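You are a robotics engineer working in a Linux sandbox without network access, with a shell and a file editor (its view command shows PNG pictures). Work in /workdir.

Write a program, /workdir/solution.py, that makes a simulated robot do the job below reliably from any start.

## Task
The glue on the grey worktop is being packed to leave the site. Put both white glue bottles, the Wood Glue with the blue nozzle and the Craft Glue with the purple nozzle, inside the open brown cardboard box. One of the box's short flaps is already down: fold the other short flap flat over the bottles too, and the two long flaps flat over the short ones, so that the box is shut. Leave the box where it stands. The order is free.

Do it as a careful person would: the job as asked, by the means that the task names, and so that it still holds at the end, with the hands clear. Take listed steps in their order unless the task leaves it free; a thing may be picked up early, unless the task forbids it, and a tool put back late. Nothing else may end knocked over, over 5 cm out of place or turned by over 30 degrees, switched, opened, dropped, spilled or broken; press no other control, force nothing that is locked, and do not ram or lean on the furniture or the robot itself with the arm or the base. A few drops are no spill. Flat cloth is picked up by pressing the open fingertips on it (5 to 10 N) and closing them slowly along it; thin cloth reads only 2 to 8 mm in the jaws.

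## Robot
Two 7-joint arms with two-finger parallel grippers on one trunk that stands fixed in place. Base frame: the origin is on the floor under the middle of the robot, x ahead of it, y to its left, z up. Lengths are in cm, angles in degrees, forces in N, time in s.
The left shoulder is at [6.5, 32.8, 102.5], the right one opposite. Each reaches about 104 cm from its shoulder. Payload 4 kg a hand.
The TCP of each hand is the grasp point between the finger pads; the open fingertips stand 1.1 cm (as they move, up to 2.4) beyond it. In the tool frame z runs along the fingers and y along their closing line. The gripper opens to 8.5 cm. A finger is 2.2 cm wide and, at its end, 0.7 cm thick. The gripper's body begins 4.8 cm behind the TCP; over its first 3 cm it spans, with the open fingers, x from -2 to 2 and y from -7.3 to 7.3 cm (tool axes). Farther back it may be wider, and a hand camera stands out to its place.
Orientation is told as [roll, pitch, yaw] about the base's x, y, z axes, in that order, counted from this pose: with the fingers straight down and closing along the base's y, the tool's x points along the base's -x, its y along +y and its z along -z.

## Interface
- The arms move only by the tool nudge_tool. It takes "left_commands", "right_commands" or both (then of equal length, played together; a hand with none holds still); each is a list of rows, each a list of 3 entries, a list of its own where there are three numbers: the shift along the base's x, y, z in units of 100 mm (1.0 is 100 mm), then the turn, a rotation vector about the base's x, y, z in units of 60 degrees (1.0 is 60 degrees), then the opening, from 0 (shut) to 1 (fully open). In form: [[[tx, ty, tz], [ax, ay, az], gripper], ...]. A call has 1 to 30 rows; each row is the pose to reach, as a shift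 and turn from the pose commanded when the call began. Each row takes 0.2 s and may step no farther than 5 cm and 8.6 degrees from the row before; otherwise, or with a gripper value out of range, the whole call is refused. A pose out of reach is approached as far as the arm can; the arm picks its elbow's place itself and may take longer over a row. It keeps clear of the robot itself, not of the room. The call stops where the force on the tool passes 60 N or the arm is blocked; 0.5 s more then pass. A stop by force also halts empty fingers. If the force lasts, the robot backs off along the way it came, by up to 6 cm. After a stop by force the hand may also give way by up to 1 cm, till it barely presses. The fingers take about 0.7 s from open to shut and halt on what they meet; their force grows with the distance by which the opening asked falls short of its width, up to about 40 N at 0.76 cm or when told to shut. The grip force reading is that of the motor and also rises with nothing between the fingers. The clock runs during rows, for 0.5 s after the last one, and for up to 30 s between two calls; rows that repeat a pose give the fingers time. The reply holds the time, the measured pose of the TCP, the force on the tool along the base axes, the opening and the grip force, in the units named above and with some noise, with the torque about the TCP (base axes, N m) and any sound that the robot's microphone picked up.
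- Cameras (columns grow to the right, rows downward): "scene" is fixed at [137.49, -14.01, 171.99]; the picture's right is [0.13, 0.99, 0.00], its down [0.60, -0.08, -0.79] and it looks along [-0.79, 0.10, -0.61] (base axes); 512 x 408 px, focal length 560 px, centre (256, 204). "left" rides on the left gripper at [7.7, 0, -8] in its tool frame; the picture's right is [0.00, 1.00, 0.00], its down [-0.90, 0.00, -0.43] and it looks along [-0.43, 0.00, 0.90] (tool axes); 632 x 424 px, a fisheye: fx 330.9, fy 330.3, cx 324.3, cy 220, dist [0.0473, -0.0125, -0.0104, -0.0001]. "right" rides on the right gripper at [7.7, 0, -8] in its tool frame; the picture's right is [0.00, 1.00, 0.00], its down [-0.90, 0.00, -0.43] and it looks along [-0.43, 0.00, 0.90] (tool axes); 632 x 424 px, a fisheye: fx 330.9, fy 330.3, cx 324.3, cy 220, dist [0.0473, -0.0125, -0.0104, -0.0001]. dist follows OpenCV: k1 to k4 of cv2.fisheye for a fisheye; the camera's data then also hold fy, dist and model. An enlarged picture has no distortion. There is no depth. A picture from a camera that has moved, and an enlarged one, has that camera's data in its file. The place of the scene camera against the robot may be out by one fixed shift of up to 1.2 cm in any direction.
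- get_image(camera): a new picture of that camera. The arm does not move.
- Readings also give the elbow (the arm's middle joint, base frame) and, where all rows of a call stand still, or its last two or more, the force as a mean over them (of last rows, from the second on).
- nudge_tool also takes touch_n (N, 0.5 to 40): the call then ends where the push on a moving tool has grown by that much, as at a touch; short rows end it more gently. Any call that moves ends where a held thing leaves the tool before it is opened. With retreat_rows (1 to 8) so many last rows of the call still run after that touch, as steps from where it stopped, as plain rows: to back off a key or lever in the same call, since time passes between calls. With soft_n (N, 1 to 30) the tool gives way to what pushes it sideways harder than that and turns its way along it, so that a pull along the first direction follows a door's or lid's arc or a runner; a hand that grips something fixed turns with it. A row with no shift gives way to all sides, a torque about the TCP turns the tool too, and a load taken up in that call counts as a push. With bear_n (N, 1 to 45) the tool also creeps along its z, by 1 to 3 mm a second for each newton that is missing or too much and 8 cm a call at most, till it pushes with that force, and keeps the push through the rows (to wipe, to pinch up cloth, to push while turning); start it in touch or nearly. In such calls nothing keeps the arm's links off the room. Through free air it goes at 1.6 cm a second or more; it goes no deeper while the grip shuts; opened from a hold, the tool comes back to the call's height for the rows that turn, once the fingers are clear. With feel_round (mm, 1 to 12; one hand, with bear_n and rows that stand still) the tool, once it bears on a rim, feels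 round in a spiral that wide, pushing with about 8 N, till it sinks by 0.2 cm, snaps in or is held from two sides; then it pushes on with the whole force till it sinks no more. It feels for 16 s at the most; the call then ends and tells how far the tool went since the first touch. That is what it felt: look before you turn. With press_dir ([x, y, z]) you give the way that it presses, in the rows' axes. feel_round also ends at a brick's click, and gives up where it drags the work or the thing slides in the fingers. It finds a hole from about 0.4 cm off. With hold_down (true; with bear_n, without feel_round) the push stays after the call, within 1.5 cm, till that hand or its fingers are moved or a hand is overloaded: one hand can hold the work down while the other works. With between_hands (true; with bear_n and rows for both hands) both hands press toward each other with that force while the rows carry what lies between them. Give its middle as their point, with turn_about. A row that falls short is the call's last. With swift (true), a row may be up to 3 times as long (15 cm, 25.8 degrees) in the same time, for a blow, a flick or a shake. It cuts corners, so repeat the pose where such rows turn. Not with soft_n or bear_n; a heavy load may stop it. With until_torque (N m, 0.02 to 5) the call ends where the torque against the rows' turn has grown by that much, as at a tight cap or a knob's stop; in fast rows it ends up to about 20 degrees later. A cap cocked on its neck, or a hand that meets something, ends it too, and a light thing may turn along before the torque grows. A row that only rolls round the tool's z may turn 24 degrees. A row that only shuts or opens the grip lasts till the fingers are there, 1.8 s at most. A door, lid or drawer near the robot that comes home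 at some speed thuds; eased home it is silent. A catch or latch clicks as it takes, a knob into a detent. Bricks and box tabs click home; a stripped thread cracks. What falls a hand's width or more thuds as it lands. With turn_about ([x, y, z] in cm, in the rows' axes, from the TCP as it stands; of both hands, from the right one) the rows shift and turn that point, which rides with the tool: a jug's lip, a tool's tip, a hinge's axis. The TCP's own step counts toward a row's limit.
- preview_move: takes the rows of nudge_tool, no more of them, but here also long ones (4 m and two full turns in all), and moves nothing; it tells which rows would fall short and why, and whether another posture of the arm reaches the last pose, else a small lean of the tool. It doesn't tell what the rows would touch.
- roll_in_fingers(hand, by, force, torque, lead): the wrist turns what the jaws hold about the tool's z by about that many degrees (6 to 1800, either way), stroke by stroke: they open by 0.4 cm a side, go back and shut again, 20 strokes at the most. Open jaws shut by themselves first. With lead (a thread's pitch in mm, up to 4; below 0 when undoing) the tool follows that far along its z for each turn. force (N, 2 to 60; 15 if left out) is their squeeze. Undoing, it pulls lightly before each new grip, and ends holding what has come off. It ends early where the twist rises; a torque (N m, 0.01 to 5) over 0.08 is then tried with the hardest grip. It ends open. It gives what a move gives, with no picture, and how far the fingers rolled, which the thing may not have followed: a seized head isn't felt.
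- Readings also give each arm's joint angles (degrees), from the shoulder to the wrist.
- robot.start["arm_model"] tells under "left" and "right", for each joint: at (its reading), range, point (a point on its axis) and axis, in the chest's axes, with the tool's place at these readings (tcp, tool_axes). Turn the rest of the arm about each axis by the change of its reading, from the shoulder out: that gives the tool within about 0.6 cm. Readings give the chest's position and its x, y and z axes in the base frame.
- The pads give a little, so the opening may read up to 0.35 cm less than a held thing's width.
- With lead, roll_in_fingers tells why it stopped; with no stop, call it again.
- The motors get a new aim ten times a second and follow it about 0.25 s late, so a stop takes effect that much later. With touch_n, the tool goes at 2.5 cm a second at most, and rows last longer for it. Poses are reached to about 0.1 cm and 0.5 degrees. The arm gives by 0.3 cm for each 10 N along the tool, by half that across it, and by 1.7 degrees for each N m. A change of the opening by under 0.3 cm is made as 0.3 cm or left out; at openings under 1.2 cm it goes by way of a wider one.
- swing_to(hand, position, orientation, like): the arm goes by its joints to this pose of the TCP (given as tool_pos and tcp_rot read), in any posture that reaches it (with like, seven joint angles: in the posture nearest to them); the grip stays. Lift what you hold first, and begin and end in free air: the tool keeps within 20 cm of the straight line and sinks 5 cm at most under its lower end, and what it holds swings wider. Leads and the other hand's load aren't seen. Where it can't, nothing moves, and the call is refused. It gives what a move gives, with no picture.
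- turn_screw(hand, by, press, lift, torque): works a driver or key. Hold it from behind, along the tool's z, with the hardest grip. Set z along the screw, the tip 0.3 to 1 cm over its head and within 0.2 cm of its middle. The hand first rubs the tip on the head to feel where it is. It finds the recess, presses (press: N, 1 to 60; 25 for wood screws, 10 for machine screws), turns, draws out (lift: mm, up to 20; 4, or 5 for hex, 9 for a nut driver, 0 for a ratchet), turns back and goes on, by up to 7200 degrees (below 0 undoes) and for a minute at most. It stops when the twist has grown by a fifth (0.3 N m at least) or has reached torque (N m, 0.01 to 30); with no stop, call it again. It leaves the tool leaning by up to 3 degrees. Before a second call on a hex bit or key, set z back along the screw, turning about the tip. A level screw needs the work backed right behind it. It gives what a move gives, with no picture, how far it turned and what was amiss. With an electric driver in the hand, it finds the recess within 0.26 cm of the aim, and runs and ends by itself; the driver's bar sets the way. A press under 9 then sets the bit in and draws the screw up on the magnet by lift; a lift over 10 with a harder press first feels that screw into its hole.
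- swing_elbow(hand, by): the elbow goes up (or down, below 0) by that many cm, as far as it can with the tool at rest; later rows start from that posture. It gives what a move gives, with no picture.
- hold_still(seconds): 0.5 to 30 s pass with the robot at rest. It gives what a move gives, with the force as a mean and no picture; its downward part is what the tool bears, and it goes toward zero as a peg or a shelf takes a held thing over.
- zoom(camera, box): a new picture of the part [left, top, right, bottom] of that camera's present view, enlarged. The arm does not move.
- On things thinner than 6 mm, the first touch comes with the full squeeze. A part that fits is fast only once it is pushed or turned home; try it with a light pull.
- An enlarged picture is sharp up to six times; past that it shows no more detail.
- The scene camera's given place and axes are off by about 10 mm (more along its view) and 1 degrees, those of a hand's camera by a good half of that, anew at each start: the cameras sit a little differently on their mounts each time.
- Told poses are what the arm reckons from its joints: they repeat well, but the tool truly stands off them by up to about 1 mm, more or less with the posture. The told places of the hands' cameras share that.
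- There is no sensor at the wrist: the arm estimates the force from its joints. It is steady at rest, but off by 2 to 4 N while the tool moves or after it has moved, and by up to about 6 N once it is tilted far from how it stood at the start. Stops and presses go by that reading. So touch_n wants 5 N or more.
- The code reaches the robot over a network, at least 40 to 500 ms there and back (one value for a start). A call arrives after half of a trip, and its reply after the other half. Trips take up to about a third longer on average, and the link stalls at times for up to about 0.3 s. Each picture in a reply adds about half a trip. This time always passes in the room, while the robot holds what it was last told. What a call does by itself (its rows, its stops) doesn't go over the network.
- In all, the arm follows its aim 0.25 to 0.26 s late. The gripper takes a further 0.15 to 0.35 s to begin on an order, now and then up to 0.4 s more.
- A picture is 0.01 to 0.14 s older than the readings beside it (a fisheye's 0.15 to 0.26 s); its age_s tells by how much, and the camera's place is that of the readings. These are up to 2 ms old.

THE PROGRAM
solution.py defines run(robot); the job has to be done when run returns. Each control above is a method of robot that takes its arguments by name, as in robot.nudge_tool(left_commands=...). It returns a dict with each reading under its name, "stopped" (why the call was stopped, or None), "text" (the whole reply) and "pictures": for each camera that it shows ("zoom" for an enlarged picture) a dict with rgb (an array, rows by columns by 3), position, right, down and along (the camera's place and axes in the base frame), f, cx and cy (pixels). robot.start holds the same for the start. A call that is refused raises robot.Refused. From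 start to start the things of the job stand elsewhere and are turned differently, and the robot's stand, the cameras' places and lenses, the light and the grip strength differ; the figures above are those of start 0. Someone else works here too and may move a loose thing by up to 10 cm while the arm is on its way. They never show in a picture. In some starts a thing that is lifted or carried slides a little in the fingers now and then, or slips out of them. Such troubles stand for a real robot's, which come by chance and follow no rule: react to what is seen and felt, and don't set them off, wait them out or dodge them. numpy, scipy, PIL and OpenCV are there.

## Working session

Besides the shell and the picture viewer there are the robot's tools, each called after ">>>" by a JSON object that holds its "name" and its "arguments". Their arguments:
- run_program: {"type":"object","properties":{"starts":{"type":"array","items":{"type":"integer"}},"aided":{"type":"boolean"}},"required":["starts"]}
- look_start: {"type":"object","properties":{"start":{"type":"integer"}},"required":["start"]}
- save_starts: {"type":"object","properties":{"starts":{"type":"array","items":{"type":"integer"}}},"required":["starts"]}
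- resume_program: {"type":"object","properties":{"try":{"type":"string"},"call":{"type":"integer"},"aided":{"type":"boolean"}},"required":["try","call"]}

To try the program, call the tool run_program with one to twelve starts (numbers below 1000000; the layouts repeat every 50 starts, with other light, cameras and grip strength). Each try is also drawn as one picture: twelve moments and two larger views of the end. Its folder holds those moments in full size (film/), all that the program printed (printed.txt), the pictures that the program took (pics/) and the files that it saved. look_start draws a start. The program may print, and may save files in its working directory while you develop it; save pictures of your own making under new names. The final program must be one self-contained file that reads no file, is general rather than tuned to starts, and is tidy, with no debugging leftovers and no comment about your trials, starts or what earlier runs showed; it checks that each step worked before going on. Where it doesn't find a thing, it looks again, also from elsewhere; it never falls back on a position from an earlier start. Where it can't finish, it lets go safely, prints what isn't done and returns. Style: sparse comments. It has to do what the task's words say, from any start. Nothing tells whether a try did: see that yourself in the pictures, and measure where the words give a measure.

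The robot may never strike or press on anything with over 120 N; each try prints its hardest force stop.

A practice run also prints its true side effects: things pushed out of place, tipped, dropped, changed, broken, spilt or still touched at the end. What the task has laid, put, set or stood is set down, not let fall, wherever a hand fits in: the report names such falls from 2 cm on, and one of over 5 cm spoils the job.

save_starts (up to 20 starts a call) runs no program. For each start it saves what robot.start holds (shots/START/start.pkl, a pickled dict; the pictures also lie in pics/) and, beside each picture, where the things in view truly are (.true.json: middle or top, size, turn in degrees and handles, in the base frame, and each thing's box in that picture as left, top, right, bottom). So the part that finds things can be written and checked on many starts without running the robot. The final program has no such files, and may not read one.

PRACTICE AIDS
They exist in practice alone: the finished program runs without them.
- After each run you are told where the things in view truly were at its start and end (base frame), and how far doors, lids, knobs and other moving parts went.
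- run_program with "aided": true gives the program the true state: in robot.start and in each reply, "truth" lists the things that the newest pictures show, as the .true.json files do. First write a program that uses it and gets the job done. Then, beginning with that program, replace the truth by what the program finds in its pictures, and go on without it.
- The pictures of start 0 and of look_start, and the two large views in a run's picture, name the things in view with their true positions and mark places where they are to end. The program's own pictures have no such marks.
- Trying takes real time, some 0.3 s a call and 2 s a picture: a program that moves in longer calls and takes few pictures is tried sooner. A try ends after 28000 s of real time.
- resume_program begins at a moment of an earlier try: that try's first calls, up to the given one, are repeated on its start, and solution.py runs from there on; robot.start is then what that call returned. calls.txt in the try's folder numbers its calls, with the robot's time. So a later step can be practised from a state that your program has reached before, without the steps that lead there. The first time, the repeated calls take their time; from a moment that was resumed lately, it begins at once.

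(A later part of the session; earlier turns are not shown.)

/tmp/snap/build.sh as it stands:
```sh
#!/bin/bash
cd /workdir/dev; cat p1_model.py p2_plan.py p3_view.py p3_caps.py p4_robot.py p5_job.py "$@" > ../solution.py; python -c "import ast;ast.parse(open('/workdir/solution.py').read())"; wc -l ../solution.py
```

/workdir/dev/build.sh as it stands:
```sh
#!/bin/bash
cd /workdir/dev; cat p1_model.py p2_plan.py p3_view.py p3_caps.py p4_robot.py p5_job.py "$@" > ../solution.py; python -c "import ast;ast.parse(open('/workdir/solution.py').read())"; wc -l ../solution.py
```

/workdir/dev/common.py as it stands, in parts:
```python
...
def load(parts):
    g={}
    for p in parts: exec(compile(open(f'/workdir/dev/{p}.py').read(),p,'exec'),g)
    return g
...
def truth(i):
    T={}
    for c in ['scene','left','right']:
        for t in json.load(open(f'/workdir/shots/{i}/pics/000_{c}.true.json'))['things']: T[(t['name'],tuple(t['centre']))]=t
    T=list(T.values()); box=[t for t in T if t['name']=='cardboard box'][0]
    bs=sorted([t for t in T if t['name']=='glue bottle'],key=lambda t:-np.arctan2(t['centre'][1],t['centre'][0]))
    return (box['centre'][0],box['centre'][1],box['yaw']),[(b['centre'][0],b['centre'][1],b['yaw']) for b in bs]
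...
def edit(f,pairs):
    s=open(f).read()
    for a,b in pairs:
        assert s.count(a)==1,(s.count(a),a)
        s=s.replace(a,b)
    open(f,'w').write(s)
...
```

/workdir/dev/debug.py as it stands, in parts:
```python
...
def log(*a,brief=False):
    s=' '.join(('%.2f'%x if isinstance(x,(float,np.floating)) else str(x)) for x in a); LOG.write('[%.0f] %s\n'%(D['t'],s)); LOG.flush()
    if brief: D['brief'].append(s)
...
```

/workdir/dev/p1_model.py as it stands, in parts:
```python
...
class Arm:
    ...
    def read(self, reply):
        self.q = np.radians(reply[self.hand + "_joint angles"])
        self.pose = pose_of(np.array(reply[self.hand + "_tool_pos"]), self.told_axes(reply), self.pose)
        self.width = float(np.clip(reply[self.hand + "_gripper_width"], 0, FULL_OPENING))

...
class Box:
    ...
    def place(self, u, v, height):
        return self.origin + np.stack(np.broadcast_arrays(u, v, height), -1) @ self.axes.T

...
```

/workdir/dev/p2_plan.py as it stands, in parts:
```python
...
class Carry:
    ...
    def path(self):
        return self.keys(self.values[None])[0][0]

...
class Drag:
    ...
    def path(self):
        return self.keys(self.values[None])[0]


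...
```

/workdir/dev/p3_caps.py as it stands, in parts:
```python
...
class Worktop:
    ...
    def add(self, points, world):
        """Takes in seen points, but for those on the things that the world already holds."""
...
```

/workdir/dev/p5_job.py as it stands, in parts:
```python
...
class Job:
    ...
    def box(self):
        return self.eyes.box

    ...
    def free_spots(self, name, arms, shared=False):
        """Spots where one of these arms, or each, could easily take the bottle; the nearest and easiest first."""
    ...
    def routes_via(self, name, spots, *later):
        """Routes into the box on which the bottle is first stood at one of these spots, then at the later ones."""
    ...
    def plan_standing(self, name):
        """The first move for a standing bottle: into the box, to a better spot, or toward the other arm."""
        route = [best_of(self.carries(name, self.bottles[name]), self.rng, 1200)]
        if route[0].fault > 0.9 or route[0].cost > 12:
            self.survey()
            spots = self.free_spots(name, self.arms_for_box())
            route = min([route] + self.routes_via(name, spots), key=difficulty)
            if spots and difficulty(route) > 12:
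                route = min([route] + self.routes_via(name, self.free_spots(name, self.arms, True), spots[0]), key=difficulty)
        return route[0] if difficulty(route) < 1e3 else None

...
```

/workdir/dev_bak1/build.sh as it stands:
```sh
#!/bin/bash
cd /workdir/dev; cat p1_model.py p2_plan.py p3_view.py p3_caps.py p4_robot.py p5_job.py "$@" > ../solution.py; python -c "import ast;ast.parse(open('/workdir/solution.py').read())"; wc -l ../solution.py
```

```bash
cd /workdir/dev; python - <<'E'
from common import *
edit('p5_job.py',[
('''                route = min([route] + self.routes_via(name, self.free_spots(name, self.arms, True), spots[0]), key=difficulty)
''','''                last = min(spots, key=lambda spot: np.linalg.norm(self.box.place(*spot, 0.0)))
                shared = self.free_spots(name, self.arms, shared=True)
                route = min([route] + self.routes_via(name, shared, last), key=difficulty)
''')])
E
(NOSHUT=1 timeout 560 python mock.py 0.5 16 31 37 46 3 29 33 2>&1 | cut -c1-420 > /tmp/a.txt) & (NOSHUT=1 timeout 560 python mock.py 0.5 25 1 2 13 41 48 17 2>&1 | cut -c1-420 > /tmp/b.txt); wait; cat /tmp/a.txt /tmp/b.txt
```

```text
16 ok 593s/208 Wl:STAGE1/0.66 Wl:3/0.43 SLIP(r73 a128 gap20) Wl:upSTAGE6/0.70 Wl:3/0.33 SLIP(r70 a68 gap25) Wl:upSTAGE6/0.62 Wl:3/0.34 SLIP(r72 a40 gap33) Wl:DRAG7/0.71 Wl:upSTAGE4/0.70 SLIP(r62 a152 gap15) Wl:upSTAGE3/0.19 Wl:3/0.33 SLIP(r67 a-25 gap5) Wl:DRAG0/0.02 Wl:upSTAGE2/0.68 SLIP(r57 a-114 gap12) Wl:upSTAGE2/0.70 Wl:3/0.49 SLIP-stands Wl:3/0.48 Cr:2/0.33
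31 ok 280s/68 Wl:6/0.76 Cr:4/0.68 SLIP(r56 a-178 gap16) Cr:upSTAGE3/0.38 SLIP(r57 a80 gap10) Cr:upSTAGE2/0.47 SLIP(r58 a16 gap9) Cr:upSTAGE3/0.70 Cr:3/0.51
37 ok 151s/33 Cr:4/0.70 Wl:6/0.73
46 ok 219s/51 Wl:5/0.65 Cr:6/0.75 SLIP(r56 a-142 gap19) Cr:upSTAGE2/0.11 Cl:6/0.73
3 ok 190s/32 Cr:STAGE6/0.81 SLIP-stands Wl:3/0.70 Cr:5/0.86
29 ok 447s/164 Wl:STAGE1/0.70 SLIP-stands Wl:3/0.38 Cr:3/0.54 SLIP(r66 a24 gap27) Cr:upSTAGE2/0.57 SLIP(r60 a-135 gap25) Cr:upSTAGE2/0.30 SLIP(r55 a169 gap24) Cr:upSTAGE3/0.34 SLIP(r54 a50 gap17) Cr:upSTAGE1/0.08 Cl:2/0.39 SLIP(r66 a166 gap5) Cr:DRAG0/0.04 Cr:upSTAGE1/0.08 Cl:2/0.38
25 ok 531s/172 Wl:3/0.41 SLIP-stands Wl:4/0.45 SLIP(r47 a-75 gap10) Wl:DRAG0/0.02 Wl:upSTAGE4/0.73 SLIP(r43 a-161 gap16) Wl:upSTAGE1/0.11 SLIP(r38 a127 gap19) Wl:upSTAGE3/0.30 SLIP(r37 a170 gap18) Wl:upSTAGE4/0.62 Wl:4/0.46 SLIP(r47 a61 gap31) Wl:upSTAGE5/0.65 Cr:STAGE0/0.09 SLIP-stands Wl:3/0.33 SLIP(r47 a-49 gap18) Wl:upSTAGE3/0.70 Wl:2/0.40 Cl:3/0.23 SLIP-in
1 ok 154s/22 Wl:3/0.44 Cr:4/0.56
2 ok 357s/98 Wl:3/0.32 SLIP(r64 a-46 gap16) Wl:upSTAGE7/0.74 SLIP(r62 a79 gap20) Wl:upSTAGE7/0.69 SLIP(r62 a122 gap23) Wl:upSTAGE8/0.70 SLIP(r60 a121 gap22) Wl:upSTAGE4/0.60 SLIP(r62 a118 gap22) Wl:upSTAGE7/0.70 SLIP(r59 a-117 gap17) Wl:upSTAGE2/0.70 Wl:3/0.38 Cr:4/0.71
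13 ok 149s/22 Wl:3/0.50 Cr:3/0.33
41 ok 141s/16 Wl:3/0.64 Cr:2/0.33
48 ok 215s/34 Wl:2/0.31 SLIP(r55 a165 gap4) Wl:upSTAGE3/0.50 Wl:2/0.59 Cr:2/0.45
17 ok 617s/116 Wl:STAGE4/0.77 Wl:STAGE7/0.69 SLIP(r78 a150 gap15) Wl:upSTAGE8/0.78 Wr:2/0.15 Cr:3/0.25 SLIP(r45 a-11 gap47) Cr:upSTAGE2/0.10 SLIP(r53 a-48 gap56) Cr:upSTAGE2/0.09 SLIP(r55 a-109 gap60) Cr:upSTAGE1/0.08 SLIP(r56 a51 gap57) Cr:upSTAGE1/0.44 SLIP(r60 a-34 gap59) Cr:upSTAGE2/0.08 SLIP(r66 a-76 gap63) Cr:upSTAGE3/0.30 SLIP(r63 a-171 gap61) Cr:upSTAGE3/0.26 SLIP(r55 a-148 gap53) Cr:upSTAGE1/0.10 SLIP(r51 a1
```

```bash
cd /workdir/dev; ./build.sh debug.py; cd /tmp; python -c "import runpy; runpy.run_path('/workdir/solution.py')"
```

```text
2151 ../solution.py
```

>>> {"name": "run_program", "arguments": {"starts": [167,217,153,166,179,104,107,108,110,112,114,115], "aided": true}}

```text
start 167: the program ran to its end; ended at 705 s after 319 calls; force stops 0; side effects: none; picture: runs/018_start167/film.png
truly, at the start (base frame, cm): glue bottle middle [90.5, -21.5, 98.7], turned 22.0 degrees; cardboard box middle [59.8, -33.0, 101.3], turned 51.0 degrees; glue bottle middle [7.9, -74.7, 98.7], turned 158.0 degrees; cardboard box right flap middle [73.6, -15.7, 118.7], turned to 30.1 degrees (shut -90.0, open 60.0); cardboard box back flap middle [45.3, -21.4, 118.0], turned to 45.2 degrees (shut -90.0, open 60.0); cardboard box front flap middle [74.3, -44.5, 118.0], turned to 45.2 degrees (shut -90.0, open 60.0); cardboard box left flap middle [52.4, -42.2, 112.7], turned to -90.0 degrees (shut -90.0, open 60.0)
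truly, at the end (base frame, cm): cardboard box middle [59.8, -33.0, 101.3], turned 51.0 degrees; glue bottle middle [63.1, -26.5, 99.3], turned -126.0 degrees; cardboard box right flap middle [67.2, -23.7, 112.7], turned to -90.0 degrees (shut -90.0, open 60.0); cardboard box back flap middle [54.4, -28.6, 113.2], turned to -90.0 degrees (shut -90.0, open 60.0); cardboard box front flap middle [65.2, -37.3, 113.2], turned to -90.0 degrees (shut -90.0, open 60.0); cardboard box left flap middle [52.4, -42.2, 112.7], turned to -90.0 degrees (shut -90.0, open 60.0)
truly, parts that move: cardboard box right flap turns from -90 (shut) to 60 (open) degrees: 30.1 at the start, -90 to 30.1 on the way, -90 at the end; cardboard box back flap turns from -90 (shut) to 60 (open) degrees: 45.2 at the start, -90 to 45.4 on the way, -90 at the end; cardboard box front flap turns from -90 (shut) to 60 (open) degrees: 45.2 at the start, -90 to 45.6 on the way, -90 at the end; cardboard box left flap turns from -90 (shut) to 60 (open) degrees: -90 at the start, -90 to -90 on the way, -90 at the end; sealant gun trigger slides from 0 (shut) to 28 (open) mm: -0 at the start, -0 to -0 on the way, -0 at the end; cordless glue gun trigger slides from 0 (shut) to 16 (open) mm: -0 at the start, -0 to -0 on the way, -0 at the end; cordless glue gun switch slides from 0 (shut) to 12 (open) mm: 0 at the start, 0 to 0 on the way, 0 at the end; sealant gun rod slides from 0 (shut) to 135 (open) mm: 0 at the start, 0 to 0 on the way, 0 at the end
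Both bottles are in the box and it is shut.
704s/2046s Wl-STAGE:4/0.78 | Wr-STAGE:6/0.71 | Wr:2/0.25 | STOP stopped in row 3 (right hand): the held thing left the tool; the commanded pose is now the measured one call 117 | TROUBLE the Wood Glue was gripped badly call 118 | GONE W [ 41.2 -55.  106.6] pic 42 | FALL W [-29   1   3] | Wr:2/0.20 | STOP stopped in row 8 (right hand): the held thing left the tool; the commanded pose is now the measured one call 144 | FALL W [-30   0  13] | located Wood Glue True [ 36.1 -41.2  92.6][-30  96   0] | Wr-up-STAGE:6/0.69 | Wr:2/0.17 | Cr:3/0.18 | STOP stopped in row 15 (right hand): the held thing left the tool; the commanded pose is now the measured one call 218 | FALL C [-50   5  12] | Cr:2/0.33 | STOP stopped in row 6 (right hand): the held thing left the tool; the commanded pose is now the measured one call 241 | FALL C [-45   4   8] | Cr:2/0.18 | f0l>-90:0.29 | f1r>-90:0.09 | f2r>-90:0.57

start 217: the program ran to its end; ended at 589 s after 253 calls; force stops 0; side effects: none; picture: runs/018_start217/film.png
truly, at the start (base frame, cm): glue bottle middle [90.5, -21.5, 98.7], turned 22.0 degrees; cardboard box middle [59.8, -33.0, 101.3], turned 51.0 degrees; glue bottle middle [7.9, -74.7, 98.7], turned 158.0 degrees; cardboard box right flap middle [73.6, -15.7, 118.7], turned to 30.1 degrees (shut -90.0, open 60.0); cardboard box back flap middle [45.3, -21.4, 118.0], turned to 45.2 degrees (shut -90.0, open 60.0); cardboard box front flap middle [74.3, -44.5, 118.0], turned to 45.2 degrees (shut -90.0, open 60.0); cardboard box left flap middle [52.4, -42.2, 112.7], turned to -90.0 degrees (shut -90.0, open 60.0)
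truly, at the end (base frame, cm): cardboard box middle [59.8, -33.0, 101.3], turned 51.0 degrees; glue bottle middle [63.2, -25.7, 99.3], turned -13.0 degrees; cardboard box right flap middle [67.2, -23.7, 112.7], turned to -90.0 degrees (shut -90.0, open 60.0); cardboard box back flap middle [54.4, -28.6, 113.2], turned to -90.0 degrees (shut -90.0, open 60.0); cardboard box front flap middle [65.2, -37.3, 113.2], turned to -90.0 degrees (shut -90.0, open 60.0); cardboard box left flap middle [52.4, -42.2, 112.7], turned to -90.0 degrees (shut -90.0, open 60.0)
truly, parts that move: cardboard box right flap turns from -90 (shut) to 60 (open) degrees: 30.1 at the start, -90 to 30.1 on the way, -90 at the end; cardboard box back flap turns from -90 (shut) to 60 (open) degrees: 45.2 at the start, -90 to 45.4 on the way, -90 at the end; cardboard box front flap turns from -90 (shut) to 60 (open) degrees: 45.2 at the start, -90 to 45.6 on the way, -90 at the end; cardboard box left flap turns from -90 (shut) to 60 (open) degrees: -90 at the start, -90 to -90 on the way, -90 at the end; sealant gun trigger slides from 0 (shut) to 28 (open) mm: -0 at the start, -0 to -0 on the way, -0 at the end; cordless glue gun trigger slides from 0 (shut) to 16 (open) mm: -0 at the start, -0 to -0 on the way, -0 at the end; cordless glue gun switch slides from 0 (shut) to 12 (open) mm: 0 at the start, 0 to 0 on the way, 0 at the end; sealant gun rod slides from 0 (shut) to 135 (open) mm: 0 at the start, 0 to 0 on the way, 0 at the end
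Both bottles are in the box and it is shut.
589s/1757s Wl-STAGE:5/0.78 | STOP stopped in row 6 (left hand): the held thing left the tool; the commanded pose is now the measured one call 73 | FALL W [ 32 -12   6] | Wl-STAGE:11/0.70 | Wr:2/0.18 | Cr:3/0.23 | STOP stopped in row 19 (right hand): the held thing left the tool; the commanded pose is now the measured one call 146 | FALL C [-26   1  25] | located Craft Glue True [ 55.7 -67.9  92. ][ 81 -58   0] | Cr-up-STAGE:1/0.17 | Cr:2/0.18 | f0l>-90:0.32 | f1r>-90:0.11 | f2r>-90:0.57

start 153: the program ran to its end; ended at 318 s after 139 calls; force stops 0; side effects: none; picture: runs/018_start153/film.png
truly, at the start (base frame, cm): glue bottle middle [92.9, 34.2, 98.7], turned -70.0 degrees; cardboard box middle [71.0, 2.6, 101.3], turned -87.0 degrees; glue bottle middle [95.5, -41.9, 98.7], turned 41.0 degrees; cardboard box right flap middle [72.3, -19.5, 118.7], turned to 30.1 degrees (shut -90.0, open 60.0); cardboard box back flap middle [89.5, 3.7, 118.0], turned to 45.2 degrees (shut -90.0, open 60.0); cardboard box front flap middle [52.5, 1.5, 118.0], turned to 45.2 degrees (shut -90.0, open 60.0); cardboard box left flap middle [70.3, 14.4, 112.7], turned to -90.0 degrees (shut -90.0, open 60.0)
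truly, at the end (base frame, cm): cardboard box middle [71.0, 2.6, 101.4], turned -87.0 degrees; cardboard box right flap middle [71.7, -9.2, 112.8], turned to -90.0 degrees (shut -90.0, open 60.0); cardboard box back flap middle [77.9, 3.0, 113.2], turned to -90.0 degrees (shut -90.0, open 60.0); cardboard box front flap middle [64.1, 2.2, 113.2], turned to -90.0 degrees (shut -90.0, open 60.0); cardboard box left flap middle [70.3, 14.4, 112.8], turned to -90.0 degrees (shut -90.0, open 60.0)
truly, parts that move: cardboard box right flap turns from -90 (shut) to 60 (open) degrees: 30.1 at the start, -90 to 30.1 on the way, -90 at the end; cardboard box back flap turns from -90 (shut) to 60 (open) degrees: 45.2 at the start, -90 to 45.7 on the way, -90 at the end; cardboard box front flap turns from -90 (shut) to 60 (open) degrees: 45.2 at the start, -90 to 45.4 on the way, -90 at the end; cardboard box left flap turns from -90 (shut) to 60 (open) degrees: -90 at the start, -90 to -90 on the way, -90 at the end; cordless brad nailer safety nose slides from 0 (shut) to 8 (open) mm: -0 at the start, -0 to -0 on the way, -0 at the end; cordless glue gun trigger slides from 0 (shut) to 16 (open) mm: -0 at the start, -0 to -0 on the way, -0 at the end; cordless glue gun switch slides from 0 (shut) to 12 (open) mm: 0 at the start, 0 to 0 on the way, 0 at the end; cordless brad nailer trigger slides from 0 (shut) to 7 (open) mm: -0 at the start, -0 to -0 on the way, -0 at the end
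Both bottles are in the box and it is shut.
317s/966s Wl:3/0.66 | Cr:5/0.71 | f0r>-90:0.02 | f2r>-90:0.05 | f1l>-90:0.69

start 166: the program ran to its end; ended at 374 s after 170 calls; force stops 0; side effects: none; picture: runs/018_start166/film.png
truly, at the start (base frame, cm): glue bottle middle [89.5, 29.9, 98.7], turned 159.0 degrees; cardboard box middle [68.3, 8.6, 101.3], turned 88.0 degrees; glue bottle middle [84.3, -40.4, 98.7], turned 100.0 degrees; cardboard box right flap middle [69.0, 30.7, 118.7], turned to 30.1 degrees (shut -90.0, open 60.0); cardboard box back flap middle [49.8, 9.2, 118.0], turned to 45.2 degrees (shut -90.0, open 60.0); cardboard box front flap middle [86.8, 8.0, 118.0], turned to 45.2 degrees (shut -90.0, open 60.0); cardboard box left flap middle [67.9, -3.2, 112.7], turned to -90.0 degrees (shut -90.0, open 60.0)
truly, at the end (base frame, cm): glue bottle middle [75.2, 7.2, 99.3], turned 116.0 degrees; cardboard box middle [68.3, 8.6, 101.3], turned 88.0 degrees; cardboard box right flap middle [68.7, 20.4, 112.7], turned to -90.0 degrees (shut -90.0, open 60.0); cardboard box back flap middle [61.4, 8.8, 113.2], turned to -90.0 degrees (shut -90.0, open 60.0); cardboard box front flap middle [75.2, 8.4, 113.2], turned to -90.0 degrees (shut -90.0, open 60.0)
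truly, parts that move: cardboard box right flap turns from -90 (shut) to 60 (open) degrees: 30.1 at the start, -90 to 30.1 on the way, -90 at the end; cardboard box back flap turns from -90 (shut) to 60 (open) degrees: 45.2 at the start, -90 to 45.4 on the way, -90 at the end; cardboard box front flap turns from -90 (shut) to 60 (open) degrees: 45.2 at the start, -90 to 45.6 on the way, -90 at the end; cardboard box left flap turns from -90 (shut) to 60 (open) degrees: -90 at the start, -90 to -90 on the way, -90 at the end; cordless brad nailer safety nose slides from 0 (shut) to 8 (open) mm: -0 at the start, -0 to -0 on the way, -0 at the end; cordless glue gun trigger slides from 0 (shut) to 16 (open) mm: -0 at the start, -0 to -0 on the way, -0 at the end; cordless glue gun switch slides from 0 (shut) to 12 (open) mm: 0 at the start, 0 to 0 on the way, 0 at the end; sealant gun trigger slides from 0 (shut) to 28 (open) mm: -0 at the start, -0 to -0 on the way, -0 at the end
Both bottles are in the box and it is shut.
374s/1180s Wl-STAGE:1/0.70 | Wl:3/0.37 | Cr:2/0.31 | f0l>-90:0.04 | f1r>-90:0.02 | f2r>-90:0.68

start 179: the program ran to its end; ended at 471 s after 174 calls; force stops 0; side effects: none; picture: runs/018_start179/film.png
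truly, at the start (base frame, cm): glue bottle middle [92.1, 32.9, 98.7], turned -20.0 degrees; cardboard box middle [71.6, 10.5, 101.3], turned 95.0 degrees; glue bottle middle [62.1, -41.8, 98.7], turned -42.0 degrees; cardboard box right flap middle [69.8, 32.6, 118.7], turned to 30.1 degrees (shut -90.0, open 60.0); cardboard box back flap middle [53.1, 9.0, 118.0], turned to 45.2 degrees (shut -90.0, open 60.0); cardboard box front flap middle [90.1, 12.0, 118.0], turned to 45.2 degrees (shut -90.0, open 60.0)
truly, at the end (base frame, cm): cardboard box middle [71.6, 10.5, 101.3], turned 95.0 degrees; cardboard box right flap middle [70.7, 22.3, 112.7], turned to -90.0 degrees (shut -90.0, open 60.0); cardboard box back flap middle [64.7, 9.9, 113.2], turned to -90.0 degrees (shut -90.0, open 60.0); cardboard box front flap middle [78.5, 11.1, 113.2], turned to -90.0 degrees (shut -90.0, open 60.0)
truly, parts that move: cardboard box right flap turns from -90 (shut) to 60 (open) degrees: 30.1 at the start, -90 to 30.1 on the way, -90 at the end; cardboard box back flap turns from -90 (shut) to 60 (open) degrees: 45.2 at the start, -90 to 45.4 on the way, -90 at the end; cardboard box front flap turns from -90 (shut) to 60 (open) degrees: 45.2 at the start, -90 to 45.6 on the way, -90 at the end; cardboard box left flap turns from -90 (shut) to 60 (open) degrees: -90 at the start, -90 to -90 on the way, -90 at the end; cordless glue gun trigger slides from 0 (shut) to 16 (open) mm: -0 at the start, -0 to -0 on the way, -0 at the end; cordless glue gun switch slides from 0 (shut) to 12 (open) mm: 0 at the start, 0 to 0 on the way, 0 at the end; cordless brad nailer safety nose slides from 0 (shut) to 8 (open) mm: -0 at the start, -0 to -0 on the way, -0 at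 the end; sealant gun trigger slides from 0 (shut) to 28 (open) mm: -0 at the start, -0 to -0 on the way, -0 at the end
Both bottles are in the box and it is shut.
470s/1379s Wl-STAGE:1/0.70 | Wl:3/0.40 | Cr:3/0.60 | f0l>-90:0.02 | f1l>-90:0.01 | f2l>-90:0.69

start 104: the program ran to its end; ended at 319 s after 134 calls; force stops 0; side effects: none; picture: runs/018_start104/film.png
truly, at the start (base frame, cm): glue bottle middle [84.9, 46.4, 98.7], turned -24.0 degrees; cardboard box middle [68.1, -3.0, 101.3], turned -68.0 degrees; glue bottle middle [68.7, -58.8, 98.7], turned 142.0 degrees; cardboard box right flap middle [76.5, -23.5, 118.7], turned to 30.1 degrees (shut -90.0, open 60.0); cardboard box back flap middle [85.3, 4.0, 118.0], turned to 45.2 degrees (shut -90.0, open 60.0); cardboard box front flap middle [50.9, -10.0, 118.0], turned to 45.2 degrees (shut -90.0, open 60.0); cardboard box left flap middle [63.6, 8.0, 112.7], turned to -90.0 degrees (shut -90.0, open 60.0)
truly, at the end (base frame, cm): cardboard box middle [68.1, -3.0, 101.3], turned -68.0 degrees; cardboard box right flap middle [72.6, -14.0, 112.7], turned to -90.0 degrees (shut -90.0, open 60.0); cardboard box back flap middle [74.5, -0.4, 113.2], turned to -90.0 degrees (shut -90.0, open 60.0); cardboard box front flap middle [61.7, -5.6, 113.2], turned to -90.0 degrees (shut -90.0, open 60.0)
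truly, parts that move: cardboard box right flap turns from -90 (shut) to 60 (open) degrees: 30.1 at the start, -90 to 30.1 on the way, -90 at the end; cardboard box back flap turns from -90 (shut) to 60 (open) degrees: 45.2 at the start, -90 to 45.6 on the way, -90 at the end; cardboard box front flap turns from -90 (shut) to 60 (open) degrees: 45.2 at the start, -90 to 45.4 on the way, -90 at the end; cardboard box left flap turns from -90 (shut) to 60 (open) degrees: -90 at the start, -90 to -90 on the way, -90 at the end; cordless brad nailer safety nose slides from 0 (shut) to 8 (open) mm: -0 at the start, -0 to -0 on the way, -0 at the end; cordless glue gun trigger slides from 0 (shut) to 16 (open) mm: -0 at the start, -0 to -0 on the way, -0 at the end; cordless glue gun switch slides from 0 (shut) to 12 (open) mm: 0 at the start, 0 to 0 on the way, 0 at the end; cordless glue gun stick slides from 0 (shut) to 55 (open) mm: -0 at the start, -0 to -0 on the way, -0 at the end
Both bottles are in the box and it is shut.
319s/981s Wl:2/0.26 | Cr:3/0.38 | f0r>-90:0.08 | f2l>-90:0.03 | f1l>-90:0.57

start 107: the program ran to its end; ended at 352 s after 138 calls; force stops 0; side effects: none; picture: runs/018_start107/film.png
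truly, at the start (base frame, cm): glue bottle middle [63.1, 31.8, 98.7], turned -121.0 degrees; cardboard box middle [73.0, 5.0, 101.3], turned 180.0 degrees; glue bottle middle [55.7, -24.4, 98.7], turned 32.0 degrees; cardboard box right flap middle [50.9, 5.0, 118.7], turned to 30.1 degrees (shut -90.0, open 60.0); cardboard box back flap middle [73.0, -13.5, 118.0], turned to 45.2 degrees (shut -90.0, open 60.0); cardboard box front flap middle [73.0, 23.5, 118.0], turned to 45.2 degrees (shut -90.0, open 60.0)
truly, at the end (base frame, cm): cardboard box middle [73.0, 5.0, 101.3], turned 180.0 degrees; cardboard box right flap middle [61.2, 5.0, 112.7], turned to -90.0 degrees (shut -90.0, open 60.0); cardboard box back flap middle [73.0, -1.9, 113.2], turned to -90.0 degrees (shut -90.0, open 60.0); cardboard box front flap middle [73.0, 11.9, 113.2], turned to -90.0 degrees (shut -90.0, open 60.0)
truly, parts that move: cardboard box right flap turns from -90 (shut) to 60 (open) degrees: 30.1 at the start, -90 to 30.1 on the way, -90 at the end; cardboard box back flap turns from -90 (shut) to 60 (open) degrees: 45.2 at the start, -90 to 45.4 on the way, -90 at the end; cardboard box front flap turns from -90 (shut) to 60 (open) degrees: 45.2 at the start, -90 to 45.6 on the way, -90 at the end; cardboard box left flap turns from -90 (shut) to 60 (open) degrees: -90 at the start, -90 to -90 on the way, -90 at the end; sealant gun trigger slides from 0 (shut) to 28 (open) mm: -0 at the start, -0 to -0 on the way, -0 at the end; sealant gun rod slides from 0 (shut) to 135 (open) mm: 0 at the start, 0 to 0 on the way, 0 at the end; cordless glue gun trigger slides from 0 (shut) to 16 (open) mm: -0 at the start, -0 to -0 on the way, -0 at the end; cordless glue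 gun switch slides from 0 (shut) to 12 (open) mm: 0 at the start, 0 to 0 on the way, 0 at the end
Both bottles are in the box and it is shut.
352s/1066s Wl:3/0.71 | Cr:3/0.34 | f0l>-90:0.01 | f1r>-90:0.06 | f2l>-90:0.05

start 108: the program ran to its end; ended at 331 s after 133 calls; force stops 0; side effects: none; picture: runs/018_start108/film.png
truly, at the start (base frame, cm): glue bottle middle [84.2, 38.6, 98.7], turned -26.0 degrees; cardboard box middle [71.0, 1.3, 101.3], turned -94.0 degrees; glue bottle middle [61.0, -47.3, 98.7], turned 51.0 degrees; cardboard box right flap middle [69.6, -20.8, 118.7], turned to 30.1 degrees (shut -90.0, open 60.0); cardboard box back flap middle [89.5, 0.1, 118.0], turned to 45.2 degrees (shut -90.0, open 60.0); cardboard box front flap middle [52.5, 2.5, 118.0], turned to 45.2 degrees (shut -90.0, open 60.0); cardboard box left flap middle [71.7, 13.1, 112.7], turned to -90.0 degrees (shut -90.0, open 60.0)
truly, at the end (base frame, cm): cardboard box middle [71.0, 1.3, 101.4], turned -94.0 degrees; cardboard box right flap middle [70.3, -10.5, 112.8], turned to -90.0 degrees (shut -90.0, open 60.0); cardboard box back flap middle [77.9, 0.9, 113.2], turned to -90.0 degrees (shut -90.0, open 60.0); cardboard box front flap middle [64.1, 1.7, 113.2], turned to -90.0 degrees (shut -90.0, open 60.0)
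truly, parts that move: cardboard box right flap turns from -90 (shut) to 60 (open) degrees: 30.1 at the start, -90 to 30.1 on the way, -90 at the end; cardboard box back flap turns from -90 (shut) to 60 (open) degrees: 45.2 at the start, -90 to 45.6 on the way, -90 at the end; cardboard box front flap turns from -90 (shut) to 60 (open) degrees: 45.2 at the start, -90 to 45.5 on the way, -90 at the end; cardboard box left flap turns from -90 (shut) to 60 (open) degrees: -90 at the start, -90 to -90 on the way, -90 at the end; cordless glue gun trigger slides from 0 (shut) to 16 (open) mm: -0 at the start, -0 to -0 on the way, -0 at the end; cordless glue gun switch slides from 0 (shut) to 12 (open) mm: 0 at the start, 0 to 0 on the way, 0 at the end; cordless brad nailer safety nose slides from 0 (shut) to 8 (open) mm: -0 at the start, -0 to -0 on the way, -0 at the end; sealant gun rod slides from 0 (shut) to 135 (open) mm: 0 at the start, 0 to 0 on the way, 0 at the end
Both bottles are in the box and it is shut.
331s/1085s Wl:2/0.63 | Cr:3/0.42 | f0r>-90:0.01 | f2l>-90:0.01 | f1r>-90:0.69

start 110: the program ran to its end; ended at 365 s after 136 calls; force stops 0; side effects: none; picture: runs/018_start110/film.png
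truly, at the start (base frame, cm): glue bottle middle [58.4, 47.9, 98.7], turned 54.0 degrees; cardboard box middle [68.9, 12.2, 101.3], turned 76.0 degrees; glue bottle middle [62.1, -48.0, 98.7], turned 35.0 degrees; cardboard box right flap middle [74.4, 33.6, 118.7], turned to 30.1 degrees (shut -90.0, open 60.0); cardboard box back flap middle [50.9, 16.8, 118.0], turned to 45.2 degrees (shut -90.0, open 60.0); cardboard box front flap middle [86.9, 7.6, 118.0], turned to 45.2 degrees (shut -90.0, open 60.0); cardboard box left flap middle [66.0, 0.7, 112.7], turned to -90.0 degrees (shut -90.0, open 60.0)
truly, at the end (base frame, cm): glue bottle middle [75.6, 10.4, 99.3], turned -18.0 degrees; cardboard box middle [68.9, 12.2, 101.3], turned 76.0 degrees; cardboard box right flap middle [71.8, 23.7, 112.7], turned to -90.0 degrees (shut -90.0, open 60.0); cardboard box back flap middle [62.2, 13.9, 113.2], turned to -90.0 degrees (shut -90.0, open 60.0); cardboard box front flap middle [75.6, 10.5, 113.2], turned to -90.0 degrees (shut -90.0, open 60.0)
truly, parts that move: cardboard box right flap turns from -90 (shut) to 60 (open) degrees: 30.1 at the start, -90 to 30.1 on the way, -90 at the end; cardboard box back flap turns from -90 (shut) to 60 (open) degrees: 45.2 at the start, -90 to 45.4 on the way, -90 at the end; cardboard box front flap turns from -90 (shut) to 60 (open) degrees: 45.2 at the start, -90 to 45.6 on the way, -90 at the end; cardboard box left flap turns from -90 (shut) to 60 (open) degrees: -90 at the start, -90 to -90 on the way, -90 at the end; cordless brad nailer safety nose slides from 0 (shut) to 8 (open) mm: -0 at the start, -0 to -0 on the way, -0 at the end; cordless glue gun trigger slides from 0 (shut) to 16 (open)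 mm: -0 at the start, -0 to -0 on the way, -0 at the end; cordless glue gun switch slides from 0 (shut) to 12 (open) mm: 0 at the start, 0 to 0 on the way, 0 at the end; sealant gun trigger slides from 0 (shut) to 28 (open) mm: -0 at the start, -0 to -0 on the way, -0 at the end
Both bottles are in the box and it is shut.
364s/1061s Wl:3/0.39 | Cr:3/0.68 | f0l>-90:0.10 | f1l>-90:0.02 | f2r>-90:0.63

start 112: the program ran to its end; ended at 338 s after 135 calls; force stops 0; side effects: none; picture: runs/018_start112/film.png
truly, at the start (base frame, cm): glue bottle middle [82.7, 46.1, 98.7], turned -80.0 degrees; cardboard box middle [71.4, -2.9, 101.3], turned -92.0 degrees; glue bottle middle [60.5, -50.1, 98.7], turned -90.0 degrees; cardboard box right flap middle [70.6, -25.0, 118.7], turned to 30.1 degrees (shut -90.0, open 60.0); cardboard box back flap middle [89.9, -3.6, 118.0], turned to 45.2 degrees (shut -90.0, open 60.0); cardboard box front flap middle [52.9, -2.2, 118.0], turned to 45.2 degrees (shut -90.0, open 60.0); cardboard box left flap middle [71.8, 8.9, 112.7], turned to -90.0 degrees (shut -90.0, open 60.0)
truly, at the end (base frame, cm): cardboard box middle [71.4, -2.9, 101.3], turned -92.0 degrees; cardboard box right flap middle [71.0, -14.7, 112.7], turned to -90.0 degrees (shut -90.0, open 60.0); cardboard box back flap middle [78.3, -3.2, 113.2], turned to -90.0 degrees (shut -90.0, open 60.0); cardboard box front flap middle [64.5, -2.6, 113.2], turned to -90.0 degrees (shut -90.0, open 60.0)
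truly, parts that move: cardboard box right flap turns from -90 (shut) to 60 (open) degrees: 30.1 at the start, -90 to 30.1 on the way, -90 at the end; cardboard box back flap turns from -90 (shut) to 60 (open) degrees: 45.2 at the start, -90 to 45.6 on the way, -90 at the end; cardboard box front flap turns from -90 (shut) to 60 (open) degrees: 45.2 at the start, -90 to 45.4 on the way, -90 at the end; cardboard box left flap turns from -90 (shut) to 60 (open) degrees: -90 at the start, -90 to -90 on the way, -90 at the end; cordless brad nailer safety nose slides from 0 (shut) to 8 (open) mm: -0 at the start, -0 to -0 on the way, -0 at the end; cordless glue gun trigger slides from 0 (shut) to 16 (open) mm: -0 at the start, -0 to -0 on the way, -0 at the end; cordless glue gun switch slides from 0 (shut) to 12 (open) mm: 0 at the start, 0 to 0 on the way, 0 at the end; cordless glue gun stick slides from 0 (shut) to 55 (open) mm: -0 at the start, -0 to -0 on the way, -0 at the end
Both bottles are in the box and it is shut.
338s/1031s Wl:2/0.38 | Cr:3/0.38 | f0r>-90:0.01 | f2l>-90:0.02 | f1r>-90:0.69

start 114: the program ran to its end; ended at 314 s after 137 calls; force stops 0; side effects: none; picture: runs/018_start114/film.png
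truly, at the start (base frame, cm): glue bottle middle [61.2, 48.0, 98.7], turned 169.0 degrees; cardboard box middle [78.0, 5.0, 101.3], turned 180.0 degrees; glue bottle middle [82.6, -30.6, 98.7], turned 14.0 degrees; cardboard box right flap middle [55.9, 5.0, 118.7], turned to 30.1 degrees (shut -90.0, open 60.0); cardboard box back flap middle [78.0, -13.5, 118.0], turned to 45.2 degrees (shut -90.0, open 60.0); cardboard box front flap middle [78.0, 23.5, 118.0], turned to 45.2 degrees (shut -90.0, open 60.0)
truly, at the end (base frame, cm): cardboard box middle [78.0, 5.0, 101.3], turned 180.0 degrees; cardboard box right flap middle [66.2, 5.0, 112.7], turned to -90.0 degrees (shut -90.0, open 60.0); cardboard box back flap middle [78.0, -1.9, 113.2], turned to -90.0 degrees (shut -90.0, open 60.0); cardboard box front flap middle [78.0, 11.9, 113.2], turned to -90.0 degrees (shut -90.0, open 60.0)
truly, parts that move: cardboard box right flap turns from -90 (shut) to 60 (open) degrees: 30.1 at the start, -90 to 30.1 on the way, -90 at the end; cardboard box back flap turns from -90 (shut) to 60 (open) degrees: 45.2 at the start, -90 to 45.4 on the way, -90 at the end; cardboard box front flap turns from -90 (shut) to 60 (open) degrees: 45.2 at the start, -90 to 45.6 on the way, -90 at the end; cardboard box left flap turns from -90 (shut) to 60 (open) degrees: -90 at the start, -90 to -90 on the way, -90 at the end; cordless glue gun trigger slides from 0 (shut) to 16 (open) mm: -0 at the start, -0 to -0 on the way, -0 at the end; cordless brad nailer safety nose slides from 0 (shut) to 8 (open) mm: -0 at the start, -0 to -0 on the way, -0 at the end; cordless glue gun switch slides from 0 (shut) to 12 (open) mm: 0 at the start, 0 to 0 on the way, 0 at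 the end; moisture meter switch slides from 0 (shut) to 12 (open) mm: 0 at the start, 0 to 0 on the way, 0 at the end
Both bottles are in the box and it is shut.
314s/1021s Wl:3/0.63 | Cr:3/0.38 | f0l>-90:0.01 | f1r>-90:0.12 | f2l>-90:0.08

start 115: the program ran to its end; ended at 333 s after 137 calls; force stops 0; side effects: none; picture: runs/018_start115/film.png
truly, at the start (base frame, cm): glue bottle middle [59.2, 57.7, 98.7], turned -81.0 degrees; cardboard box middle [67.1, 11.9, 101.3], turned 110.0 degrees; glue bottle middle [56.1, -18.7, 98.7], turned 13.0 degrees; cardboard box right flap middle [59.4, 32.7, 118.7], turned to 30.1 degrees (shut -90.0, open 60.0); cardboard box back flap middle [49.7, 5.5, 118.0], turned to 45.2 degrees (shut -90.0, open 60.0); cardboard box front flap middle [84.5, 18.3, 118.0], turned to 45.2 degrees (shut -90.0, open 60.0)
truly, at the end (base frame, cm): cardboard box middle [67.1, 11.9, 101.3], turned 110.0 degrees; cardboard box right flap middle [63.0, 23.0, 112.7], turned to -90.0 degrees (shut -90.0, open 60.0); cardboard box back flap middle [60.6, 9.5, 113.2], turned to -90.0 degrees (shut -90.0, open 60.0); cardboard box front flap middle [73.6, 14.3, 113.2], turned to -90.0 degrees (shut -90.0, open 60.0)
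truly, parts that move: cardboard box right flap turns from -90 (shut) to 60 (open) degrees: 30.1 at the start, -90 to 30.1 on the way, -90 at the end; cardboard box back flap turns from -90 (shut) to 60 (open) degrees: 45.2 at the start, -90 to 45.4 on the way, -90 at the end; cardboard box front flap turns from -90 (shut) to 60 (open) degrees: 45.2 at the start, -90 to 45.6 on the way, -90 at the end; cardboard box left flap turns from -90 (shut) to 60 (open) degrees: -90 at the start, -90 to -90 on the way, -90 at the end; cordless brad nailer safety nose slides from 0 (shut) to 8 (open) mm: -0 at the start, -0 to -0 on the way, -0 at the end; cordless glue gun trigger slides from 0 (shut) to 16 (open) mm: -0 at the start, -0 to -0 on the way, -0 at the end; sealant gun trigger slides from 0 (shut) to 28 (open) mm: -0 at the start, -0 to -0 on the way, -0 at the end; sealant gun rod slides from 0 (shut) to 135 (open) mm: 0 at the start, 0 to 0 on the way, 0 at the end
Both bottles are in the box and it is shut.
333s/988s Wl:3/0.41 | Cr:2/0.30 | f0l>-90:0.01 | f1r>-90:0.02 | f2l>-90:0.62
```

```bash
cd /workdir/dev; cat > t_moved.py <<'E'
from common import *
import re
E=[]
for d in sorted(glob.glob('/workdir/runs/01[6-9]_*')+glob.glob('/workdir/runs/02*_*')):
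    if not os.path.exists(d+'/rec.pkl'): continue
    run=os.path.basename(d); i=int(run.split('start')[1])%50; b,bs=truth(i); R=pickle.load(open(d+'/rec.pkl','rb')); L=open(d+'/log.txt').read()
    t0=float(re.search(r'\[(\d+)\]  grip',L).group(1)); out=set()
    for r in R:
        if r['reply']['time_s']>t0-1: break
        for t in r['truth']:
            if t['name']=='glue bottle':
                m=min(np.hypot(t['centre'][0]-x[0],t['centre'][1]-x[1]) for x in bs)
                if m>.5: out.add('bottle %.1f'%m)
            if t['name']=='cardboard box' and np.hypot(t['centre'][0]-b[0],t['centre'][1]-b[1])>.5: out.add('box')
    lines=L.split('\n')
    for k,l in enumerate(lines):
        if ' grip 2' in l and 'sight' in lines[k-1]:
            m=re.search(r'err\[([^\]]*)\]',lines[k-1])
            if m: E.append([float(x) for x in m.group(1).split()])
    if out: print(run,out)
E=np.array(E); print(len(E),'grasp err xy pct',np.percentile(np.hypot(E[:,0],E[:,1]),[50,90,100]).round(2).tolist(),'z',np.percentile(E[:,2],[0,10,50,90,100]).round(2).tolist())
E
python t_moved.py; grep -h "GONE" /workdir/runs/0{08,09,1}*/log.txt | wc -l; grep -h "lowered to" /workdir/runs/01[78]*/log.txt | awk '{print $4}' | sort -n | awk '{a[NR]=$1} END{print NR, a[1],a[int(NR*.1)],a[int(NR/2)],a[int(NR*.9)],a[NR]}'; grep -l "GONE" /workdir/runs/0{11,12,16}*/log.txt | while read f; do echo $f; grep -B1 -A1 GONE $f | cut -c1-150 | head -6; done | head -50
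```

```text
100 grasp err xy pct [0.17, 0.36, 0.5] z [-0.1, 0.0, 0.0, 0.1, 0.1]
15
131 -0.64 -0.02 0.33 0.47 2.64
/workdir/runs/012_start50/log.txt
[158]   sight C 1 pic 37 1.8[ 62.2 -34.5 104.1] err[0.1 0.1 0.1] tilt0/0 yaw75.0/0
[158] GONE C [ 62.4 -33.9 106.5] pic 37
[158] left C [ 62.4 -33.9 104. ] packed False
/workdir/runs/012_start73/log.txt
[120]   sight W 1 pic 23 1.8[ 69.6  19.2 104. ] err[ 0.1 -0.1  0. ] tilt0/0 yaw1.0/0
[120] GONE W [ 69.8  19.4 106.4] pic 23
[120] left W [ 69.8  19.4 104. ] packed False
/workdir/runs/016_start103/log.txt
[584]   sight C 1 pic 100 1.8[ 76.5 -38.8 104. ] err[ 0.1 -0.2 -0. ] tilt0/0 yaw59.0/0
[584] GONE C [ 74.2 -37.3 103.8][  4  -2 100] pic 100
[584] FALL C [40  0  0]
/workdir/runs/016_start105/log.txt
[612]   sight C 1 pic 101 1.6[ 69.5   8.  104.6] err[ 0.  -0.3 -0. ] tilt0/0 yaw-94.0/0
[612] GONE C [ 69.5   8.2 107.7] pic 101
[612] FALL C [ 3 -3  4]
/workdir/runs/016_start109/log.txt
[184]   sight W 1 pic 41  
[184] GONE W [ 62.7  43.4 103.9][ 9 -8 99] pic 41
[184] FALL W [-34 -14   0]
--
[230]   sight W 1 pic 51 1.8[ 63.5  43.3 104. ] err[0.2 0.2 0.1] tilt0/0 yaw50.0/0
[230] GONE W [ 63.2  43.1 106.5] pic 51
/workdir/runs/016_start113/log.txt
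[301]   sight W 1 pic 45 1.6[ 76.4  36.3 103.9] err[ 0.3  0.1 -0.2] tilt0/0 yaw119.0/0
[301] GONE W [ 74.3  35.4 104. ][  4   4 100] pic 45
[301] FALL W [  4 -30   0]
/workdir/runs/016_start116/log.txt
[1265]   sight C 1 pic 171 1.7[ 68.6  42.5 103.8] err[-0.   0.1 -0.3] tilt0/0 yaw112.0/0
[1265] GONE C [ 66.9  41.3 103.8][ -4  -3 100] pic 171
[1265] FALL C [33  1  0]
/workdir/runs/016_start120/log.txt
[289]   sight C 1 pic 64 1.9[ 64.9 -50.4 104. ] err[-0.  -0.4  0. ] tilt0/0 yaw1.0/0
[289] GONE C [ 64.6 -50.5 106.6] pic 64
[289] FALL C [74  0  3]
--
[334]   sight C 1 pic 74 1.9[ 64.9 -50.4 104. ] err[-0.  -0.4  0. ] tilt0/0 yaw-1.0/0
[334] GONE C [ 64.8 -50.4 106.6] pic 74
/workdir/runs/016_start131/log.txt
[458]   sight W 1 pic 69 1.8[ 77.5  41.3 104. ] 0.2[118.2  10.   92.1][ 50 -87  -1] err[ 0.4 -0.1  0.1] tilt0/0 yaw-83.0/0
[458] GONE W [ 74.6  40.8 104.1][  5  -5 100] pic 69
[458] FALL W [  9 -36   0]grep: /workdir/runs/008*/log.txt: No such file or directory
grep: /workdir/runs/009*/log.txt: No such file or directory
```

```bash
cd /workdir/dev; cat > t_moved2.py <<'E'
from common import *
import re
names=set()
for d in sorted(glob.glob('/workdir/runs/01*_*')+glob.glob('/workdir/runs/02*_*')):
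    if not os.path.exists(d+'/rec.pkl') or not os.path.exists(d+'/log.txt'): continue
    run=os.path.basename(d); i=int(run.split('start')[1])%50; b,bs=truth(i); R=pickle.load(open(d+'/rec.pkl','rb')); L=open(d+'/log.txt').read(); out=[]
    for n,x in zip('WC',bs):
        m=re.search(r'\] %s[lr][-:].*\n.*keys call \d+ \[\[\s*(-?\d+)\s+(-?\d+)'%n,L)
        if m:
            e=min(np.hypot(int(m.group(1))-y[0],int(m.group(2))-y[1]) for y in bs)
            if e>2.2: out.append('%s %.1f'%(n,e))
    first={}
    for r in R:
        for t in r['truth']:
            names.add(t['name'])
            if t['name']!='glue bottle' and 'flap' not in t['name']:
                c=first.setdefault(t['name'],np.array(t['centre']))
                if np.linalg.norm(c-t['centre'])>1: out.append(t['name'])
    if out: print(run,set(out))
print(names)
E
python t_moved2.py; python -m pyflakes ../solution.py 2>&1 | head; awk 'length>120{print FILENAME":"FNR": "length}' p1_model.py p2_plan.py p3_view.py p3_caps.py p4_robot.py p5_job.py
```

```text
python3.13: No module named pyflakes
p1_model.py:295: 121
p2_plan.py:502: 121
p2_plan.py:520: 121
p3_view.py:238: 126
p3_caps.py:51: 121
p3_caps.py:94: 122
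p3_caps.py:157: 128
p3_caps.py:215: 129
p3_caps.py:220: 124
p5_job.py:276: 122Traceback (most recent call last):
  File "/workdir/dev/t_moved2.py", line 17, in <module>
    c=first.setdefault(t['name'],np.array(t['centre']))
                                          ~^^^^^^^^^^
KeyError: 'centre'
```

```bash
cd /workdir/dev; sed -i "s/if t\['name'\]!='glue bottle' and/if 'centre' in t and t['name']!='glue bottle' and/" t_moved2.py; python t_moved2.py | cut -c1-600
```

```text
{'cardboard box right flap', 'cordless glue gun', 'lid', 'moisture meter', 'spray can', 'cordless brad nailer safety nose', 'moisture meter switch', 'piece of cornice with a glued bead', 'cardboard box back flap', 'cardboard box front flap', 'cordless brad nailer battery', 'sealant gun trigger', 'left door of the base units', 'cardboard box left flap', 'cordless brad nailer trigger', 'cordless glue gun stick', 'cordless glue gun trigger', 'cordless brad nailer', 'glue bottle', 'sealant gun rod', 'sealant gun', 'top drawer of the base units', 'cardboard box', 'cordless glue gun battery', 'cordl
```

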